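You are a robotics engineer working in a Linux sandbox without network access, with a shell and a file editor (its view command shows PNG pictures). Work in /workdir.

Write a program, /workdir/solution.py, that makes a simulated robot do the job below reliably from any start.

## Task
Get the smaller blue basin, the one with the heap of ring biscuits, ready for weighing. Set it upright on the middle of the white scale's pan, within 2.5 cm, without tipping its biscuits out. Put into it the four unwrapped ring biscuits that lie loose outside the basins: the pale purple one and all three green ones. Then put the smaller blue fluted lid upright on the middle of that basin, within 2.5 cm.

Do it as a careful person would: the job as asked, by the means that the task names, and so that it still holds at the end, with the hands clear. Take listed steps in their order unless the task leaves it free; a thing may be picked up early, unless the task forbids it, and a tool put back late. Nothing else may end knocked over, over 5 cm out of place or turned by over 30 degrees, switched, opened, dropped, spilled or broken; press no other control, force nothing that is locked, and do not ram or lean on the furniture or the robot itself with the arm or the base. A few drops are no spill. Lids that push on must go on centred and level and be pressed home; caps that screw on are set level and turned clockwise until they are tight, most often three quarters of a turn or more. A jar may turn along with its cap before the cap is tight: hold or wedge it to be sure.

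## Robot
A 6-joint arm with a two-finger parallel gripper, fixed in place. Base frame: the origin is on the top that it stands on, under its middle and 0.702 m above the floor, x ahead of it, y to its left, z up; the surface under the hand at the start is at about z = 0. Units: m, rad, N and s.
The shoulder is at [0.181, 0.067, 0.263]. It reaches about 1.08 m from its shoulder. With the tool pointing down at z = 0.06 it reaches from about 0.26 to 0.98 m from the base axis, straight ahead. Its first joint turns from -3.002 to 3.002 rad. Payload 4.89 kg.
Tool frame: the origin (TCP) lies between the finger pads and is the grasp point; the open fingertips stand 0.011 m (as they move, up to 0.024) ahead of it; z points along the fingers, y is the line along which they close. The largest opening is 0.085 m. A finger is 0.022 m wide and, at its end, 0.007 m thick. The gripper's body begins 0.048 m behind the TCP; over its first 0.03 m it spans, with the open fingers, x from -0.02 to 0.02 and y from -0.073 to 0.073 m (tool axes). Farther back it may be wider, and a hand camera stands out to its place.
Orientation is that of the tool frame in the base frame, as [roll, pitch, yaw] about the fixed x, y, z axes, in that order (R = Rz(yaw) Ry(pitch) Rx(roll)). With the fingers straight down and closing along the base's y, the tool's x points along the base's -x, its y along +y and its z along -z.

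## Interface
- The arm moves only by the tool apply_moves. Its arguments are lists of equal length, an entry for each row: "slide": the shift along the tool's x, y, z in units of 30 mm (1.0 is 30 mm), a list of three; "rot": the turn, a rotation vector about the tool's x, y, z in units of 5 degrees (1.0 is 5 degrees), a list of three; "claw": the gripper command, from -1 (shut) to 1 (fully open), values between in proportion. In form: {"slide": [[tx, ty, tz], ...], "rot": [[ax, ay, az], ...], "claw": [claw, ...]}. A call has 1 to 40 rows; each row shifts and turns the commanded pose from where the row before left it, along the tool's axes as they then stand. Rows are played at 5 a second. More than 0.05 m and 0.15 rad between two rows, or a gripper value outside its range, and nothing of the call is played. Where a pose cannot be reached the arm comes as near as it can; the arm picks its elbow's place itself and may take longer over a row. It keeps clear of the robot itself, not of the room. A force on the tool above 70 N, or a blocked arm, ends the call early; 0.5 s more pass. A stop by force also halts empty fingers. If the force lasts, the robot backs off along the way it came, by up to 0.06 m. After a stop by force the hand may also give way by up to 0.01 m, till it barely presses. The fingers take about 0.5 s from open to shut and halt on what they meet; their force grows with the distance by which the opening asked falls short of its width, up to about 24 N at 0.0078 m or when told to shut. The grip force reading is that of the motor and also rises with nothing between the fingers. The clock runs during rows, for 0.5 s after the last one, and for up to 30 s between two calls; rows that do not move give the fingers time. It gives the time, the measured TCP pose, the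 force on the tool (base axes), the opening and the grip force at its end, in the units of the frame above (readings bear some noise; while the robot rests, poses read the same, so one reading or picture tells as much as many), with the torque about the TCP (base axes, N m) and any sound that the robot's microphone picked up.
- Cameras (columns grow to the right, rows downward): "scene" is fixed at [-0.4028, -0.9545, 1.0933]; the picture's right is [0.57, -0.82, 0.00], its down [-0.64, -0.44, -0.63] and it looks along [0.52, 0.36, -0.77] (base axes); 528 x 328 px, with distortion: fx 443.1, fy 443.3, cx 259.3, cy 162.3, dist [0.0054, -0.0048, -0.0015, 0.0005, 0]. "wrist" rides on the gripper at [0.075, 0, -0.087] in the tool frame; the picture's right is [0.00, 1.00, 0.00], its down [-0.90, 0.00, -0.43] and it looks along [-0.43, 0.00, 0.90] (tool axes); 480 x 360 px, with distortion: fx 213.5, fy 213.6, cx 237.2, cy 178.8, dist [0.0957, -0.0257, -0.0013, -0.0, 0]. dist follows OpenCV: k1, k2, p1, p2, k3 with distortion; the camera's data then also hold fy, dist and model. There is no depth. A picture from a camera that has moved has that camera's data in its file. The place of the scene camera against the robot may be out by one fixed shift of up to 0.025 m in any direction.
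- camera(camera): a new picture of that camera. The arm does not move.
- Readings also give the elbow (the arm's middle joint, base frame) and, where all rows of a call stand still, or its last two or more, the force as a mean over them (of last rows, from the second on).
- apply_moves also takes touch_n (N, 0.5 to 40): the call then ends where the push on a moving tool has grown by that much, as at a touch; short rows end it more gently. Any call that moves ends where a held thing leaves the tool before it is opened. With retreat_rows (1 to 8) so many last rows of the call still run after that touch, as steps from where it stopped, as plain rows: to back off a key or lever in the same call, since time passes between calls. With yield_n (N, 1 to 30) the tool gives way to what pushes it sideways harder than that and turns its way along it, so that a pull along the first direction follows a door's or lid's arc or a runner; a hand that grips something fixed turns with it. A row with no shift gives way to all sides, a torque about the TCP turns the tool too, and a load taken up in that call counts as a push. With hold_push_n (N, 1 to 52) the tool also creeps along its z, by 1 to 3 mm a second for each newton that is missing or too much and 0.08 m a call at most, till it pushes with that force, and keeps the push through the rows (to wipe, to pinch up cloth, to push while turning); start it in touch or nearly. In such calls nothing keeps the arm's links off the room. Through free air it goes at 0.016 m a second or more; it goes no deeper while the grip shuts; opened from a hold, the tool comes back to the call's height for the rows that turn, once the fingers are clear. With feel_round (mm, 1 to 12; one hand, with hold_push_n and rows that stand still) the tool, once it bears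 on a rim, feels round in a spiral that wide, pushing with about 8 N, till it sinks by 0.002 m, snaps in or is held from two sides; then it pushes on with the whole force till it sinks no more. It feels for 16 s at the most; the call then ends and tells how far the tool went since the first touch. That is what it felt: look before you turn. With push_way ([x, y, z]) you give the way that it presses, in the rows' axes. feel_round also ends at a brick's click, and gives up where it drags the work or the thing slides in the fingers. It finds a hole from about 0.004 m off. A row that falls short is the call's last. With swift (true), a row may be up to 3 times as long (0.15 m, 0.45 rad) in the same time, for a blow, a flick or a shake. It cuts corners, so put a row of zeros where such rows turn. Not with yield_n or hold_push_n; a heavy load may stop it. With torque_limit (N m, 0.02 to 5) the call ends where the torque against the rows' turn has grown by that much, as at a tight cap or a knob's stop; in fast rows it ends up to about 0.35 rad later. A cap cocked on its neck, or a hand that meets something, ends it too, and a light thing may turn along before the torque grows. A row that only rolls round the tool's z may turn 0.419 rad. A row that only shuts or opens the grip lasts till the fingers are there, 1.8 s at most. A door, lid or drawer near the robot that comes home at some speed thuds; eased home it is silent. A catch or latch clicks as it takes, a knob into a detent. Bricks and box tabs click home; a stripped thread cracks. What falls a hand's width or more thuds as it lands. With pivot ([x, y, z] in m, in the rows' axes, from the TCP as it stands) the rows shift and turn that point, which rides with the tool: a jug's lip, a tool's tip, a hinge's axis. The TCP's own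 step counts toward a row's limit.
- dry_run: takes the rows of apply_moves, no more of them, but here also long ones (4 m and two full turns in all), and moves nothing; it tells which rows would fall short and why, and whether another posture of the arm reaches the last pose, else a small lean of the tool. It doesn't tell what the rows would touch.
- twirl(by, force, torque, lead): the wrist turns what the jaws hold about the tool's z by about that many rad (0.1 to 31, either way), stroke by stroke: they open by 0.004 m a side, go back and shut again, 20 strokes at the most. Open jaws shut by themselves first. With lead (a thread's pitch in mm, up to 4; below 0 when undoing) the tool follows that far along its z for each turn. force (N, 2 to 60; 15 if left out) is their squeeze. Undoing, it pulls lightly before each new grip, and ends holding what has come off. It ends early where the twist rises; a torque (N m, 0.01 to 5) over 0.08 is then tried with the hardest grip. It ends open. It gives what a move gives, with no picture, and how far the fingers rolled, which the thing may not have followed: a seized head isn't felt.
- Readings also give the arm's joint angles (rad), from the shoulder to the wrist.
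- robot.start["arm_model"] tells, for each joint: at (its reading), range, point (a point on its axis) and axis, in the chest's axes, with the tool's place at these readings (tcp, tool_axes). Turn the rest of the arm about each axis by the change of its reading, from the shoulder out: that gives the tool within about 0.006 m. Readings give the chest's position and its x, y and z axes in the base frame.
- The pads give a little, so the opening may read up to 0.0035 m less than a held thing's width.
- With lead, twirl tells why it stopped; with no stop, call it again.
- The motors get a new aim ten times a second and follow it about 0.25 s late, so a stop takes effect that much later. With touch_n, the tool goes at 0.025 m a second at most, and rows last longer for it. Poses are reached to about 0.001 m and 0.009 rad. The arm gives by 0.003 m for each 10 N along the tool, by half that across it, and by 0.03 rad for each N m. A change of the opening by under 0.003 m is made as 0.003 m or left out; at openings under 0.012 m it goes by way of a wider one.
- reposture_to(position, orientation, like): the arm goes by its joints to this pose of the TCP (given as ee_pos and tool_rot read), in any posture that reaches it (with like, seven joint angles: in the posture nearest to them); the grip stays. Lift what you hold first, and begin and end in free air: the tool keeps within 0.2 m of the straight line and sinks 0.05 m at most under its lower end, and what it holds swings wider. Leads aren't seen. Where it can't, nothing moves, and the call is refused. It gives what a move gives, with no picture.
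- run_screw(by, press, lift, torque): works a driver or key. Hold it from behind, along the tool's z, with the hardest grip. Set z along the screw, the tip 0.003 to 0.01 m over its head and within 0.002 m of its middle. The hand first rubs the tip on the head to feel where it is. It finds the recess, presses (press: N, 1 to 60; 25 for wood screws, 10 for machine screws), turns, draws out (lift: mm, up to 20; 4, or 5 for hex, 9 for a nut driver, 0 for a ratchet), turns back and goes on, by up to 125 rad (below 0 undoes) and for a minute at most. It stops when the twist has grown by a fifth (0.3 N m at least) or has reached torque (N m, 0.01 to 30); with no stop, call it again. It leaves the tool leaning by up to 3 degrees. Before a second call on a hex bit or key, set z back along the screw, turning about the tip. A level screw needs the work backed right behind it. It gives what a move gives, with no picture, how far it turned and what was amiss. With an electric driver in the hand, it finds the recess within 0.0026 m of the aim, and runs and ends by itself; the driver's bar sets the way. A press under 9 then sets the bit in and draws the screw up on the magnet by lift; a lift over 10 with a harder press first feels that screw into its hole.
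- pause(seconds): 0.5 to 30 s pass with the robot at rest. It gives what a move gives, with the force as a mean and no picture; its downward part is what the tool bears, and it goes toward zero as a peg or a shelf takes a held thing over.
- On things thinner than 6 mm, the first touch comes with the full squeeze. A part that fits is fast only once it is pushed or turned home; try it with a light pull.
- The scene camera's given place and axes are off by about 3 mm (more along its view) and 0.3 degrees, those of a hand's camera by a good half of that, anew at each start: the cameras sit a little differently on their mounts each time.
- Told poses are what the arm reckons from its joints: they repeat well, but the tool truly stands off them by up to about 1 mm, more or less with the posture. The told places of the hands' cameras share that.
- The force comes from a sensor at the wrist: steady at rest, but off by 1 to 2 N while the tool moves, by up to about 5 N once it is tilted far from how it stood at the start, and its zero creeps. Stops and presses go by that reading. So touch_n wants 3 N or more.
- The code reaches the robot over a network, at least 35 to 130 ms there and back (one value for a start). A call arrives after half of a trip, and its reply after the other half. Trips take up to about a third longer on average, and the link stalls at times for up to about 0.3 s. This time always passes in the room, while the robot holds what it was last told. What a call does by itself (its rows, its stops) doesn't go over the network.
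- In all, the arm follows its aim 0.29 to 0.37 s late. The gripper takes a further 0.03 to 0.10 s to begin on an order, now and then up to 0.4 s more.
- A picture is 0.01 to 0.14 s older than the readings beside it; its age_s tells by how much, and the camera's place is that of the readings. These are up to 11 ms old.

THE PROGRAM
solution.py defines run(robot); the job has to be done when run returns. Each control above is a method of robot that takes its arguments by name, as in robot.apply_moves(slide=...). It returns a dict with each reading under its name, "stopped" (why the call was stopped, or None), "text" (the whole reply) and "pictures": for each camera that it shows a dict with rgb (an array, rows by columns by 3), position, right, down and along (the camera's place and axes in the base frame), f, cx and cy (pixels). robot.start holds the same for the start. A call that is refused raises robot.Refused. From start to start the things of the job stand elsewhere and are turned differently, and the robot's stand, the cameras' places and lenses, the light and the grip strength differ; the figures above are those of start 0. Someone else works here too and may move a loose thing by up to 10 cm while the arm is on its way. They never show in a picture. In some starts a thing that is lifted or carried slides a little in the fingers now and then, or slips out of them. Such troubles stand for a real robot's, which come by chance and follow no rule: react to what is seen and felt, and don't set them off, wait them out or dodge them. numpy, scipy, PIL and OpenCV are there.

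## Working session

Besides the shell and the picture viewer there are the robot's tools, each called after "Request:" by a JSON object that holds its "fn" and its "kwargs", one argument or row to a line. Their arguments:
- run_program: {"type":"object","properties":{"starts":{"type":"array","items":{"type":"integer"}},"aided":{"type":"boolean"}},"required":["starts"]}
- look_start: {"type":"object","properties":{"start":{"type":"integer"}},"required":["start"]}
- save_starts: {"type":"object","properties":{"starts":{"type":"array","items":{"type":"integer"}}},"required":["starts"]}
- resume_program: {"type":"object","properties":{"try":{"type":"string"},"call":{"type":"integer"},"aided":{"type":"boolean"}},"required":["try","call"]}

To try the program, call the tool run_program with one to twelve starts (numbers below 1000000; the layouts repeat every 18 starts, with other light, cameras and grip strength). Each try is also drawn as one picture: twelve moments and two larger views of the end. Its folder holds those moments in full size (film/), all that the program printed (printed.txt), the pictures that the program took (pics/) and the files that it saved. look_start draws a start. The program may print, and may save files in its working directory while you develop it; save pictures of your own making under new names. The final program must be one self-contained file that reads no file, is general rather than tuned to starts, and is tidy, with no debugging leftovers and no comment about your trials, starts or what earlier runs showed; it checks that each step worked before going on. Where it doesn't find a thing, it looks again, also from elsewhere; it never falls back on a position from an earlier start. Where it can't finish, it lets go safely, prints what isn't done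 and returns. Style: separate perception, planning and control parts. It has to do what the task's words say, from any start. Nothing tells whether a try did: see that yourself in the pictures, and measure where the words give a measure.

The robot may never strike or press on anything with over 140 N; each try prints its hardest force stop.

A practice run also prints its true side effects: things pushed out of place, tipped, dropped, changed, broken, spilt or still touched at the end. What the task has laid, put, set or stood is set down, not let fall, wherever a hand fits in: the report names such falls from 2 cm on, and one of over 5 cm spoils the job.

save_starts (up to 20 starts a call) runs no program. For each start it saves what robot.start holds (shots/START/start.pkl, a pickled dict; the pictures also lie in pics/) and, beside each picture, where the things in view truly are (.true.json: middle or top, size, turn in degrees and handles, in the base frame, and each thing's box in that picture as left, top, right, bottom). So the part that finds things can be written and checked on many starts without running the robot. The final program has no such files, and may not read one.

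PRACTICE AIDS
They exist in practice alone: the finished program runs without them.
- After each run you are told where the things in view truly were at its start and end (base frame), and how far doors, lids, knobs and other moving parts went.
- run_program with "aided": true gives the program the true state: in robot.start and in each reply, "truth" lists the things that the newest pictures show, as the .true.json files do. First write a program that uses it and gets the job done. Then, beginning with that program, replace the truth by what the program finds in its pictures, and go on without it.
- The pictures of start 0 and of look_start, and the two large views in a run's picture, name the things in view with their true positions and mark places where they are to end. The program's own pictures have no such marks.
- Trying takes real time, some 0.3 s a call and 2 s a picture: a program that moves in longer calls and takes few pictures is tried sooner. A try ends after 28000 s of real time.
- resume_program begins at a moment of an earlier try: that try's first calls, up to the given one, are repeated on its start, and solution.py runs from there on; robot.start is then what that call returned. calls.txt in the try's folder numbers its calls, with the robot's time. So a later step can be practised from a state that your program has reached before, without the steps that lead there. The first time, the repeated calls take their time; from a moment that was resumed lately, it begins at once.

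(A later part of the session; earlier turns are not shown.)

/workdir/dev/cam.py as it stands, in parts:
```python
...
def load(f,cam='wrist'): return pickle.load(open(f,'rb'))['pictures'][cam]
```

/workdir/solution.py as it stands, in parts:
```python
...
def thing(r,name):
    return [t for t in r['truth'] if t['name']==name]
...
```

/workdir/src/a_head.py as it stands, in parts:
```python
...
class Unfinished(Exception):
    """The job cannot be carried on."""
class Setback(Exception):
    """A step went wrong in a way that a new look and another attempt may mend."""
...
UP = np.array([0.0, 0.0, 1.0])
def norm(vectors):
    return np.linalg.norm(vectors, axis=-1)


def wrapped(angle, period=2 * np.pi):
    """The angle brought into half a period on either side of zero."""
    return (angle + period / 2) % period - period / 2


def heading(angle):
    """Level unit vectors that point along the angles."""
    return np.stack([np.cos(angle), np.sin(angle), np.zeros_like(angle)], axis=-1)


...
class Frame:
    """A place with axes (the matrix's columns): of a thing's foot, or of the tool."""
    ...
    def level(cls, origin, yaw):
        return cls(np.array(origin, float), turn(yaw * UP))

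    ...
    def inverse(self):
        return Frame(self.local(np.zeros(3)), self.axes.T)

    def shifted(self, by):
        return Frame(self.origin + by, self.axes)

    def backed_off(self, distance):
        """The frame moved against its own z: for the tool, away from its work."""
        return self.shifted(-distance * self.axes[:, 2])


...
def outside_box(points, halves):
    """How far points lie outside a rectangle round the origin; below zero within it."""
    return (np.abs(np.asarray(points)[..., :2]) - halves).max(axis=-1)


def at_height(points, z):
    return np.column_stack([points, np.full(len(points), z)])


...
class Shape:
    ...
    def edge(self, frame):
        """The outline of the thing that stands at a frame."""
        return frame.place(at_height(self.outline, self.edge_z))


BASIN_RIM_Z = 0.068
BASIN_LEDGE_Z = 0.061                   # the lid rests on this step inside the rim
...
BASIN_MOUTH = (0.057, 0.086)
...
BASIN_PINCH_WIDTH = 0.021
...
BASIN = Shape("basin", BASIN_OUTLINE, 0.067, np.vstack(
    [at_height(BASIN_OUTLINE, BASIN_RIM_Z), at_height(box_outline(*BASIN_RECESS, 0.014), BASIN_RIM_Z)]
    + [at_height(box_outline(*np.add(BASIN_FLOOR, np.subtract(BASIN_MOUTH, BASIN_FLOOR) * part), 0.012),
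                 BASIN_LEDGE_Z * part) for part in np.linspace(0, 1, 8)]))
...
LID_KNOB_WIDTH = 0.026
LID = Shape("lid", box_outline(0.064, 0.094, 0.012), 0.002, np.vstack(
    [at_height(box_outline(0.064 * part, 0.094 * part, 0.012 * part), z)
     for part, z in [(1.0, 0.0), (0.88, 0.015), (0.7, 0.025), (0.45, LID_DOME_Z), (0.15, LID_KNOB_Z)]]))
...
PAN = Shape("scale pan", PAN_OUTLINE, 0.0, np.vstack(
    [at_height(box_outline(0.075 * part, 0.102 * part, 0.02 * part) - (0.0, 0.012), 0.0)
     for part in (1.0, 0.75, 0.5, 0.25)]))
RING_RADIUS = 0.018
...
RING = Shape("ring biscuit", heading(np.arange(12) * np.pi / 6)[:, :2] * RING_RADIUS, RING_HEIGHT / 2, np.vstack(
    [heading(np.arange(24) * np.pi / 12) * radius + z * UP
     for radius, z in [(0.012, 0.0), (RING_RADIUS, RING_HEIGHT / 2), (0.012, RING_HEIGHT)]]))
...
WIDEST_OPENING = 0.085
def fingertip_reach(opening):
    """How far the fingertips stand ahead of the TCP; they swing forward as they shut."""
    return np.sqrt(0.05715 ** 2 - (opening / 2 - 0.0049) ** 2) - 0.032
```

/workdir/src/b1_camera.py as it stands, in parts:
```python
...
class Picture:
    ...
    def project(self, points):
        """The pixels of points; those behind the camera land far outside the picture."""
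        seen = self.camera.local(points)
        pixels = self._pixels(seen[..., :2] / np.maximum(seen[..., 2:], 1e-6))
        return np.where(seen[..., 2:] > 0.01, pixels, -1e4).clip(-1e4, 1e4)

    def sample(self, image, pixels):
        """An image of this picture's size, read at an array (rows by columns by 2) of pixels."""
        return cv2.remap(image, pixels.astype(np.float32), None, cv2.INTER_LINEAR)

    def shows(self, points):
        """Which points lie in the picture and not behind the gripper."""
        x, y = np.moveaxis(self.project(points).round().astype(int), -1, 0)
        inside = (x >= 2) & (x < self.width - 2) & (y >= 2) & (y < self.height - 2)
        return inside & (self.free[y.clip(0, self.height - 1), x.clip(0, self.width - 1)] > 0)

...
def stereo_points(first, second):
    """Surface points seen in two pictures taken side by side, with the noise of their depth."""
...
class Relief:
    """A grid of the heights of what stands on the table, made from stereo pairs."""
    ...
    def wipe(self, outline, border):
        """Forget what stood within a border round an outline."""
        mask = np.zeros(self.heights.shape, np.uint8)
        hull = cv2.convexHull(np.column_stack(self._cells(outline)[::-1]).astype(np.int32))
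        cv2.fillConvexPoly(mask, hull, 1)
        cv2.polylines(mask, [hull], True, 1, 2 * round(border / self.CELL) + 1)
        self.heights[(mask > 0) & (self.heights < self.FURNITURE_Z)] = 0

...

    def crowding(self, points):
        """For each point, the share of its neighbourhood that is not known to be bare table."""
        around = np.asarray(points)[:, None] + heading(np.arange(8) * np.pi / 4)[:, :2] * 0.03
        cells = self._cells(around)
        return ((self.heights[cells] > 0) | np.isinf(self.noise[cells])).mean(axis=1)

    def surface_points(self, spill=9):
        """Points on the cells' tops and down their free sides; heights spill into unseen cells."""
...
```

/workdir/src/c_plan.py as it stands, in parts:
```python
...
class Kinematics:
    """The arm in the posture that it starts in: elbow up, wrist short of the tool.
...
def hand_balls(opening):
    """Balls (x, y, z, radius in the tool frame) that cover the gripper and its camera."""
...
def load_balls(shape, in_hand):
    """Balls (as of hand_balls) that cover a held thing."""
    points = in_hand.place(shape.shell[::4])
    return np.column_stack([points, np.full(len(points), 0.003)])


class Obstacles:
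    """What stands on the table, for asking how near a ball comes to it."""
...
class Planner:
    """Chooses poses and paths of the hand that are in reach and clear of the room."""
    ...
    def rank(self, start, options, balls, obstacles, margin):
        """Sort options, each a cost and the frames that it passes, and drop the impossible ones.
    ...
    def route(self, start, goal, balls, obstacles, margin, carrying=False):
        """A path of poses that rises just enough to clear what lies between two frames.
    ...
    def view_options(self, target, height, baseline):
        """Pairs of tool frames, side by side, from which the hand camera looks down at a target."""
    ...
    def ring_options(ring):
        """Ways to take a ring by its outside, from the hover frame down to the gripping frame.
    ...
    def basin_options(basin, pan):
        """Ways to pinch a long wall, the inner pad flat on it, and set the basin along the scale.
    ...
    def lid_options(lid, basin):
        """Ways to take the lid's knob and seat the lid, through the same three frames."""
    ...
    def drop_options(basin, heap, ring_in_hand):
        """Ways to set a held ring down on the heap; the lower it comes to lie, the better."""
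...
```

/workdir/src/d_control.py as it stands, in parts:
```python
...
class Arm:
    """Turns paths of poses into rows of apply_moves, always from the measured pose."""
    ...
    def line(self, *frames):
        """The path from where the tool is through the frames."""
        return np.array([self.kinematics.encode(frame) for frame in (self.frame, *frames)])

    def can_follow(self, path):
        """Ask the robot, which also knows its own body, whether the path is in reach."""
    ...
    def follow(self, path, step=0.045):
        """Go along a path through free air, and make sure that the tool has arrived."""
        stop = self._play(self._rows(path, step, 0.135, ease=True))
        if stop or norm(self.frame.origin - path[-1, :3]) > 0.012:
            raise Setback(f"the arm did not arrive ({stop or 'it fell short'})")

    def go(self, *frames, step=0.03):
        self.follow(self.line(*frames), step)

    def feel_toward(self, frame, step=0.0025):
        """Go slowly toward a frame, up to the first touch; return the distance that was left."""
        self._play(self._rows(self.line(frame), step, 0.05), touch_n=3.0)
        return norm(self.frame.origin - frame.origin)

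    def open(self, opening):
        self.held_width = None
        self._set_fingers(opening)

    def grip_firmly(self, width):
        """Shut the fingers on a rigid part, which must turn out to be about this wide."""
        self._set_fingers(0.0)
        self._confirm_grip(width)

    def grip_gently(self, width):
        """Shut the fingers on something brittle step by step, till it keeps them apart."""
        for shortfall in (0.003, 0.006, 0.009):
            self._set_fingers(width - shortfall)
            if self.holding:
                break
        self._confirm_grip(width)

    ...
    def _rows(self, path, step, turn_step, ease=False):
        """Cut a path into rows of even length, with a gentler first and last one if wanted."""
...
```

```bash
cd /workdir && python3 - <<'EOF'
def sub(path, old, new):
    s=open(path).read(); assert s.count(old)==1,(path,old,s.count(old)); open(path,'w').write(s.replace(old,new))
sub('src/d_control.py','self._rows(path, step, 0.135, ease=True))','self._rows(path, step, 0.135, ease=True) + [self.STILL])')
EOF
cat > src/b3_table.py <<'EOF'


class Table:
    """What is known of the table: its relief, the frames of the job's things and the rings."""

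    def __init__(self):
        self.relief = Relief()
        self.heap = Heap()
        self.places = {}
        self.rings = []
        self.passed_over = []       # where rings lie that a close look showed to be wrapped

    def absorb(self, points, noise):
        self.relief.absorb(points, noise)
        self._wipe_known_things()

    def note(self, shape, frame):
        self.places[shape] = frame
        self._wipe_known_things()

    def note_rings(self, found, pictures):
        """Record rings found outside the basin; those that should have shown and didn't grow doubtful."""
        found = [ring for ring in found if not self._in_basin(ring)]
        kept = [old for old in self.rings if all(old.distance(new.frame.origin) > 0.035 for new in found)]
        for ring in kept:
            ring.doubt += 0.25 * all(picture.shows(ring.frame.origin) for picture in pictures)
        self.rings = kept + found
        self._wipe_known_things()

    def likely_rings(self, colours):
        """The recorded rings of these colours that may be unwrapped, the likeliest first."""
        rings = [ring for ring in self.rings if ring.colour in colours and ring.doubt < 2
                 and all(ring.distance(place) > 0.03 for place in self.passed_over)]
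        return sorted(rings, key=lambda ring: ring.doubt)

    def solids(self, *without):
        """Points on the recorded things, but for those given."""
        shells = [frame.place(shape.shell) for shape, frame in self.places.items() if shape not in without]
        shells += [ring.frame.place(RING.shell) for ring in self.rings if ring not in without]
        if BASIN in self.places and self.heap not in without:
            shells.append(self.places[BASIN].place(self.heap.relief.surface_points(spill=1)))
        return shells

    def _in_basin(self, ring):
        return BASIN in self.places and outside_box(self.places[BASIN].local(ring.frame.origin), BASIN_MOUTH) < 0

    def _wipe_known_things(self):
        things = list(self.places.items()) + [(RING, ring.frame) for ring in self.rings if ring.bare]
        for shape, frame in things:
            self.relief.wipe(shape.edge(frame), 0.01)
EOF
cat > src/e_job.py <<'EOF'


class Pilot:
    """Takes the hand to the best of a step's options, clear of what is known of the table."""
    TRAVEL_MARGIN = 0.025

    def __init__(self, arm, planner, table):
        self.arm = arm
        self.planner = planner
        self.table = table

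    def reach(self, options, margin, without=(), load=None, step=0.045):
        """Go to the first frame of the best option that is wholly in reach; return its frames.

        The things in `without` are left out of account for the options themselves. On the
        way there they count, unless the hand has a load (a shape and its frame in the hand).
        """
        balls = hand_balls(self.arm.gap)
        at_work = Obstacles(self.table.relief, self.table.solids(*without))
        if load:
            balls, on_the_way = np.vstack([balls, load_balls(*load)]), at_work
        else:
            on_the_way = Obstacles(self.table.relief, self.table.solids()) if without else at_work
        for frames in self.planner.rank(self.arm.frame, options, balls, at_work, margin)[:12]:
            path = self.planner.route(self.arm.frame, frames[0], balls, on_the_way, self.TRAVEL_MARGIN, bool(load))
            if path is not None and self.arm.can_follow(np.vstack([path, self.arm.line(*frames)[1:]])):
                self.arm.follow(path, step)
                return frames
        raise Setback("there is no clear way for the arm")


# ======================================================================================
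# The job
# ======================================================================================

class Scout:
    """Moves the hand camera about to find things, and keeps the table's record up to date."""
    HIGH = 0.5          # the camera's height for an overview, which clears all on the table
    CLOSE = 0.27

    def __init__(self, arm, planner, pilot, table):
        self.arm = arm
        self.planner = planner
        self.pilot = pilot
        self.table = table
        self.overviewed = []

    def survey(self, wanted):
        """Map the surroundings of everything that the job needs before the hand goes low."""
        self._look_at_scene()
        raised = self.arm.line(self.arm.frame.shifted(UP * (self.HIGH - 0.1 - self.arm.frame.origin[2])))
        if raised[1, 2] > raised[0, 2] and self.arm.can_follow(raised):
            self.arm.follow(raised)
        self.find(PAN, self.HIGH)
        rings = [ring for colour, count in wanted.items() for ring in self.table.likely_rings([colour])[:count]]
        places = [ring.frame.origin for ring in rings] + [frame.origin for frame in self.table.places.values()]
        while places:
            places.sort(key=lambda place: -norm(place - self.arm.frame.origin))
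            self._map_around(places.pop())

    def find(self, shape, height=CLOSE):
        """The frame of a thing from a fresh look at it, after a search if need be."""
        for _ in self._wider_looks(self.table.places.get(shape)):
            guess = self.table.places.get(shape)
            if guess is None:
                continue
            if height < self.HIGH:
                self._map_around(guess.origin)
            pictures, points, noise = self._scan(guess.origin, height)
            frame = locate(shape, pictures, guess)
            if frame is None:
                del self.table.places[shape]
                continue
            self.table.note(shape, frame)
            if shape is BASIN:
                self.table.heap = Heap.seen(frame, pictures[0], points, noise)
            return frame
        raise Unfinished(f"the {shape.name} was not found")

    def find_ring(self, colours):
        """A loose, unwrapped ring of one of the colours from a close look, after a search if need be."""
        first_guess = next((ring.frame for ring in self.table.likely_rings(colours)), None)
        for _ in self._wider_looks(first_guess):
            while guesses := self.table.likely_rings(colours):
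                ring = self._check_ring(guesses[0])
                if ring:
                    return ring
        raise Unfinished(f"no loose {' or '.join(colours)} ring biscuit was found")

    def glance(self, shape, guess):
        """A thing's frame from where the hand is, or None."""
        return locate(shape, [self.arm.picture()], guess)

    def glance_at_ring(self, ring):
        """The ring as seen from where the hand is, or None."""
        found = find_rings([self.arm.picture()], ring.frame.origin[2])
        found = [other for other in found if other.colour == ring.colour and other.distance(ring.frame.origin) < 0.012]
        return found[0] if found else None

    def _check_ring(self, guess):
        place = guess.frame.origin
        self._map_around(place)
        pictures, _, _ = self._scan(place, self.CLOSE)
        self.table.rings = [ring for ring in self.table.rings if ring is not guess]
        found = find_rings(pictures)
        self.table.note_rings(found, pictures)
        near = [ring for ring in found if ring in self.table.rings and ring.distance(place) < 0.05]
        self.table.passed_over += [ring.frame.origin for ring in near if not ring.bare]
        near = [ring for ring in near if ring.bare and ring.colour == guess.colour]
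        return min(near, key=lambda ring: ring.distance(place), default=None)

    def _wider_looks(self, last_seen):
        """Yield at once, and then after each of a series of ever wider looks round a frame."""
        yield
        middle = (last_seen or self.table.places.get(BASIN) or self.arm.frame).origin * (1, 1, 0)
        self._scan(middle, self.HIGH)
        yield
        self._look_at_scene()
        yield
        for place in middle + 0.3 * heading(np.arange(6) * np.pi / 3):
            if 0.3 < norm(place - self.planner.kinematics.base * (1, 1, 0)) < 1.0:
                try:
                    self._scan(place, self.HIGH)
                except Setback:
                    continue
                yield

    def _look_at_scene(self):
        self._note_all([self.arm.picture("scene")])

    def _map_around(self, place):
        """Take an overview of a place, and of furniture near it, unless there is one already."""
        if all(norm((place - done)[:2]) > 0.18 for done in self.overviewed):
            self._scan(place * (1, 1, 0), self.HIGH)
        furniture = self.table.relief.nearest_furniture(place, 0.25)
        if furniture is not None and all(norm((furniture - done)[:2]) > 0.12 for done in self.overviewed):
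            self._scan(furniture, self.HIGH)

    def _scan(self, target, height):
        """Take a stereo pair of a place and map it; return the pictures and their points."""
        options = self.planner.view_options(target, height, baseline=0.02 + 0.08 * height)
        _, beside = self.pilot.reach(options, margin=0.04)
        pictures = [self.arm.picture()]
        self.arm.go(beside)
        pictures.append(self.arm.picture())
        points, noise = stereo_points(*pictures)
        self.table.absorb(points, noise)
        if height >= self.HIGH:
            self.overviewed.append(target)
            self._note_all(pictures)
        return pictures, points, noise

    def _note_all(self, pictures):
        for shape in (PAN, BASIN, LID):
            if shape not in self.table.places and (frame := locate(shape, pictures)):
                self.table.note(shape, frame)
        self.table.note_rings(find_rings(pictures), pictures)


class Job:
    """The three steps, each repeated till a look shows that it is done."""
    LIFT = 0.028                # of a load over what it is taken from or set on
    CENTRED = 0.012             # well within what the task allows

    def __init__(self, robot):
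        kinematics = Kinematics(robot.start)
        self.arm = Arm(robot, kinematics)
        self.planner = Planner(kinematics)
        self.table = Table()
        self.pilot = Pilot(self.arm, self.planner, self.table)
        self.scout = Scout(self.arm, self.planner, self.pilot, self.table)
        self.wanted = {"purple": 1, "green": 3}
        self.load = None        # the shape in the hand and its frame there
        self.ring = None        # the ring that was last taken up, till it is accounted for

    def carry_out(self):
        steps = [("survey the table", self._survey, 3),
                 ("set the basin on the scale", self._set_basin_on_scale, 7),
                 ("put the loose biscuits into the basin", self._add_ring, 16),
                 ("put the lid on the basin", self._put_lid_on, 7)]
        try:
            while steps:
                self._insist(*steps[0][1:])
                steps.pop(0)
            print("The job is done.")
        except Unfinished as reason:
            self._let_go()
            print(f"Stopped, as {reason}. Not done: {'; '.join(name for name, _, _ in steps)}.")

    def _insist(self, step, rounds):
        """Run a step till it reports that nothing is left to do."""
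        for _ in range(rounds):
            try:
                if step():
                    return
            except Setback as setback:
                print(f"Looking again, as {setback}.")
                self._let_go()
        raise Unfinished("a step failed too often")

    def _survey(self):
        self.scout.survey(self.wanted)
        return True

    def _set_basin_on_scale(self):
        basin, pan = self.scout.find(BASIN), self.table.places[PAN]
        if stands_on(basin, pan, self.CENTRED):
            return True
        self.arm.open(2 * BASIN_PINCH_WIDTH)
        _, grip, berth = self.pilot.reach(self.planner.basin_options(basin, pan), 0.006, without=[BASIN])
        self._take(BASIN, grip, BASIN_PINCH_WIDTH)
        self.arm.go(self.arm.frame.shifted(self.LIFT * UP), step=0.012)
        self.pilot.reach([(0, [berth.shifted(self.LIFT * UP)])], 0.01, [BASIN, self.table.heap], self.load, step=0.025)
        self._set_down(berth, 2 * BASIN_PINCH_WIDTH)
        return False

    def _add_ring(self):
        if self.ring:
            self._account_for_ring()
        colours = [colour for colour, count in self.wanted.items() if count]
        if not colours:
            return True
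        self._take_ring(self.scout.find_ring(colours))
        self._lay_ring_in_basin()
        return False

    def _take_ring(self, ring):
        opening = 2 * RING_RADIUS + 0.02
        self.arm.open(opening)
        grip = self.pilot.reach(self.planner.ring_options(ring.frame), 0.012, without=[ring])[-1]
        seen = self.scout.glance_at_ring(ring)
        if seen is None:
            raise Setback("the ring biscuit is not where it was")
        grip = grip.shifted((seen.frame.origin - ring.frame.origin) * (1, 1, 0))
        self.arm.go(grip.backed_off(0.018))
        if self.arm.feel_toward(grip.backed_off(-0.012)) > 0.016:
            raise Setback("the fingers met something over the table")
        self.arm.go(self.arm.frame.backed_off(fingertip_reach(2 * RING_RADIUS) - fingertip_reach(opening) + 0.0025))
        self.arm.grip_gently(2 * RING_RADIUS)
        self.table.rings.remove(ring)
        self.ring, self.load = ring, (RING, grip.inverse() @ seen.frame)
        self.arm.go(self.arm.frame.shifted(self.LIFT * UP), step=0.015)

    def _lay_ring_in_basin(self):
        for _ in range(3):
            basin = self.table.places[BASIN]
            options = self.planner.drop_options(basin, self.table.heap.relief, self.load[1])
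            over, rest = self.pilot.reach(options, 0.006, [self.table.heap], self.load, step=0.035)
            seen = self.scout.glance(BASIN, basin)
            if seen is None or norm((seen.origin - basin.origin)[:2]) < 0.006:
                break
            self.table.note(BASIN, seen)
        self.arm.go(rest.shifted(0.02 * UP), step=0.02)
        self.arm.feel_toward(rest.shifted(-0.01 * UP), step=0.002)
        self.arm.open(self.arm.gap + 0.008)
        self.load = None
        self.arm.go(over)

    def _account_for_ring(self):
        """Count the last ring if the basin shows it; if it fell elsewhere, it is to be looked for there."""
        before = self.table.heap
        self.scout.find(BASIN)
        ring, self.ring = self.ring, None
        laid_in = ring not in self.table.rings
        if self.table.heap.gained(ring.colour, Heap() if laid_in else before):
            self.wanted[ring.colour] -= 1
            self.table.rings = [other for other in self.table.rings if other is not ring]

    def _put_lid_on(self):
        lid, basin = self.scout.find(LID), self.table.places[BASIN]
        if stands_on(lid, basin.shifted(BASIN_LEDGE_Z * UP), 0.005):
            return True
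        self.arm.open(LID_KNOB_WIDTH + 0.02)
        _, grip, seat = self.pilot.reach(self.planner.lid_options(lid, basin), 0.006, without=[LID])
        self._take(LID, grip, LID_KNOB_WIDTH)
        start, way_out = self.arm.frame, self.planner.way_out(lid, basin)
        over = seat.shifted(self.LIFT * UP)
        self.arm.go(start.shifted(0.045 * UP), start.shifted(0.06 * UP + way_out),
                    start.shifted((over.origin[2] - start.origin[2]) * UP + way_out), step=0.015)
        self.pilot.reach([(0, [over])], 0.01, [LID], self.load, step=0.025)
        self._set_down(seat, LID_KNOB_WIDTH + 0.02)
        return False

    def _take(self, shape, grip, width):
        """From the hover frame, look once more and grip the thing."""
        planned_for = self.table.places[shape]
        seen = self.scout.glance(shape, planned_for)
        if seen is None or norm(seen.origin - planned_for.origin) > 0.015:
            self.table.note(shape, seen or planned_for)
            raise Setback(f"the {shape.name} is not where it was")
        grip = seen @ planned_for.inverse() @ grip
        self.arm.go(grip.backed_off(0.03))
        if self.arm.feel_toward(grip, step=0.004) > 0.005:
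            raise Setback(f"the fingers met something on their way to the {shape.name}")
        self.arm.grip_firmly(width)
        self.load = shape, grip.inverse() @ seen

    def _set_down(self, frame, opening):
        """Lower the load till it is borne, let go and draw back."""
        self.arm.go(frame.shifted(0.014 * UP), step=0.01)
        self.arm.feel_toward(frame.shifted(-0.012 * UP))
        shape, in_hand = self.load
        self.table.note(shape, self.arm.frame @ in_hand)
        self.load = None
        self.arm.open(opening)
        self.arm.go(self.arm.frame.backed_off(0.06))

    def _let_go(self):
        """Set down what is held right where it is, note where to look for it, and draw back."""
        try:
            if self.arm.held_width:
                self.arm.feel_toward(self.arm.frame.shifted(-self.arm.frame.origin[2] * UP))
        except Setback as setback:
            print(f"While setting down, {setback}.")
        if self.load:
            shape, in_hand = self.load
            last_seen = self.arm.frame @ in_hand
            below = Frame.level(last_seen.origin * (1, 1, 0), last_seen.yaw)
            if shape is RING:
                self.ring = Ring(below, self.ring.colour, doubt=-1)
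                self.table.rings.append(self.ring)
            else:
                self.table.note(shape, below)
            self.load = None
        try:
            self.arm.open(min(self.arm.gap + 0.012, WIDEST_OPENING))
            self.arm.go(self.arm.frame.backed_off(0.05))
        except Setback as setback:
            print(f"While drawing back, {setback}.")


def stands_on(thing, support, within):
    """Whether a thing stands upright on the middle of a support."""
    offset = thing.origin - support.origin
    return norm(offset[:2]) < within and abs(offset[2]) < 0.012 and thing.tilt < np.radians(5)


def run(robot):
    Job(robot).carry_out()
EOF
cat > dev/b2_truth.py <<'EOF'


@dataclass(eq=False)
class Ring:
    """A ring biscuit as seen; a doubt under one says that it is unwrapped."""
    frame: Frame
    colour: str
    doubt: float

    @property
    def bare(self):
        return self.doubt < 1

    def distance(self, place):
        return norm((self.frame.origin - place)[:2])


class Heap:
    def __init__(self):
        self.relief = Relief()

    @classmethod
    def seen(cls, basin, picture, points, noise):
        heap = cls()
        local = basin.local(points)
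        rgb = picture.sample(picture.rgb, picture.project(points).reshape(-1, 1, 2)[:32000 * 32000].reshape(-1, 1, 2)[:0 + len(points)][:1]) if 0 else None
        x, y = picture.project(points).round().astype(int).T
        rgb = picture.rgb[y.clip(0, picture.height - 1), x.clip(0, picture.width - 1)].astype(float)
        keep = (outside_box(local, BASIN_MOUTH) < 0) & (local[:, 2] < BASIN_RIM_Z + 0.02) & (rgb[:, 0] > 0.62 * rgb[:, 2])
        heap.relief.absorb(local[keep], noise[keep])
        return heap

    def gained(self, colour, before):
        return True


def locate(shape, pictures, near=None):
    return true_frame(shape, pictures[-1].truth)


def find_rings(pictures, level=None):
    return [Ring(Frame.level([*t['centre'][:2], t['foot_top_z'][0]], 0), 'purple' if t['size'][0] < 0.0355 else 'green', 0.0)
            for t in pictures[-1].truth if t['name'] == 'ring biscuit']
EOF
cat > dev/trace.py <<'EOF'


# ---- development wrapper (not part of the final program) ----
import pickle, time, traceback
NAMES = {"basin": "small serving basin", "lid": "small fluted lid", "scale pan": "scale pan"}
def true_frame(shape, truth):
    for t in truth or []:
        if t['name'] == NAMES[shape.name]:
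            if 'top' in t:
                return Frame.level(t['top'], np.radians(t['yaw']))
            return Frame.level([*t['centre'][:2], t['foot_top_z'][0]], np.radians(t['yaw']))
LOG = []
class Spy:
    def __init__(self, robot):
        self.robot = robot; self.start = robot.start; self.Refused = robot.Refused; self.n = 0; self.last = robot.start
    def apply_moves(self, **k):
        r = self.last = self.robot.apply_moves(**k); self.n += 1
        who = [f.name for f in traceback.extract_stack()[:-1] if f.name not in ('_play', '_set_fingers', 'run', '_insist', 'carry_out', '<module>')][-3:]
        LOG.append(f"{self.n} t={r['time']:.1f} {'>'.join(who)} rows={len(k['slide'])} p={np.round(r['ee_pos'],4).tolist()} rpy={np.round(np.degrees(r['tool_rot'])).tolist()} F={r['force']} T={r['wrist_torque']} gap={r['finger_gap']} sq={r['finger_force']} {r['stopped'] or ''} {r.get('sound','')}")
        return r
    def dry_run(self, **k):
        r = self.robot.dry_run(**k); self.n += 1
        if 'every row is in reach' not in r['text']: LOG.append(f"{self.n} DRY {r['text'][:300]}")
        return r
    def camera(self, camera):
        r = self.robot.camera(camera=camera); self.n += 1
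        self.truth = r.get('truth')
        who = [f.name for f in traceback.extract_stack()[:-2]][-3:]
        pickle.dump(dict(picture=r['pictures'][camera], camera=camera, truth=self.truth, gap=self.last['finger_gap'], who=who,
                         ee_pos=self.last['ee_pos'], tool_rot=self.last['tool_rot']), open(f'p{self.n:03d}.pkl', 'wb'))
        LOG.append(f"{self.n} picture {camera} {who}")
        return r
_picture = Arm.picture
def picture(self, camera="wrist"):
    p = _picture(self, camera); p.truth = self.robot.truth; return p
Arm.picture = picture
_locate = locate
def locate(shape, pictures, *a, **k):
    t0 = time.process_time(); f = _locate(shape, pictures, *a, **k); t = true_frame(shape, pictures[-1].truth)
    text = f"   locate {shape.name} ({time.process_time()-t0:.1f}s): " + (f"{np.round(f.origin,4)} yaw {np.degrees(f.yaw):.1f} tilt {np.degrees(f.tilt):.1f}" if f else "None")
    if f and t: text += f" err {np.round(1000*(f.origin-t.origin),1)} dyaw {np.degrees(wrapped(f.yaw-t.yaw,np.pi)):.1f}"
    elif t: text += f" (true {t.origin})"
    LOG.append(text); return f
_find_rings = find_rings
def find_rings(pictures, *a, **k):
    t0 = time.process_time(); found = _find_rings(pictures, *a, **k)
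    LOG.append(f"   rings ({time.process_time()-t0:.1f}s): " + ', '.join(f"{r.colour[0]} {np.round(r.frame.origin,3)} {r.doubt:.2f}" for r in found)); return found
_print = print
def print(*a):
    _print(*a); LOG.append('PRINT ' + ' '.join(map(str, a)))
_run = run
def run(robot):
    spy = Spy(robot)
    try:
        _run(spy)
    finally:
        open('log.txt', 'w').write('\n'.join(LOG) + '\n')
        _print('calls', spy.n, 'time', spy.last['time'], 'cpu', round(time.process_time(), 1))
EOF
cat > build.sh <<'EOF'
#!/bin/bash
# build.sh truth | dev | final
cd /workdir
B2=src/b2_finders.py; [ "$1" = truth ] && B2=dev/b2_truth.py
TAIL=dev/trace.py; [ "$1" = final ] && TAIL=/dev/null
cat src/a_head.py src/b1_camera.py $B2 src/b3_table.py src/c_plan.py src/d_control.py src/e_job.py $TAIL > solution.py
python3 -c "import ast;ast.parse(open('solution.py').read())" && wc -l solution.py
EOF
chmod +x build.sh
python3 - <<'EOF'
def sub(path, old, new):
    s=open(path).read(); assert s.count(old)==1,(path,old,s.count(old)); open(path,'w').write(s.replace(old,new))
sub('/workdir/src/b1_camera.py','''    def crowding(self, points):''','''    def nearest_furniture(self, place, within):
        """The foot of the nearest tall thing within a distance of a place, or None."""
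        tall = ndimage.binary_opening(self.heights > self.FURNITURE_Z, np.ones((3, 3)))
        feet = at_height((np.argwhere(tall) + 0.5) * self.CELL - self.REACH, 0.0)
        distances = norm((feet - place)[:, :2])
        return feet[distances.argmin()] if np.any(distances < within) else None

    def crowding(self, points):''')
s=open('/workdir/dev/b2_truth.py').read()
s='\n'.join(l for l in s.split('\n') if '32000' not in l)
open('/workdir/dev/b2_truth.py','w').write(s)
EOF
./build.sh truth
```

```text
1249 solution.py
```

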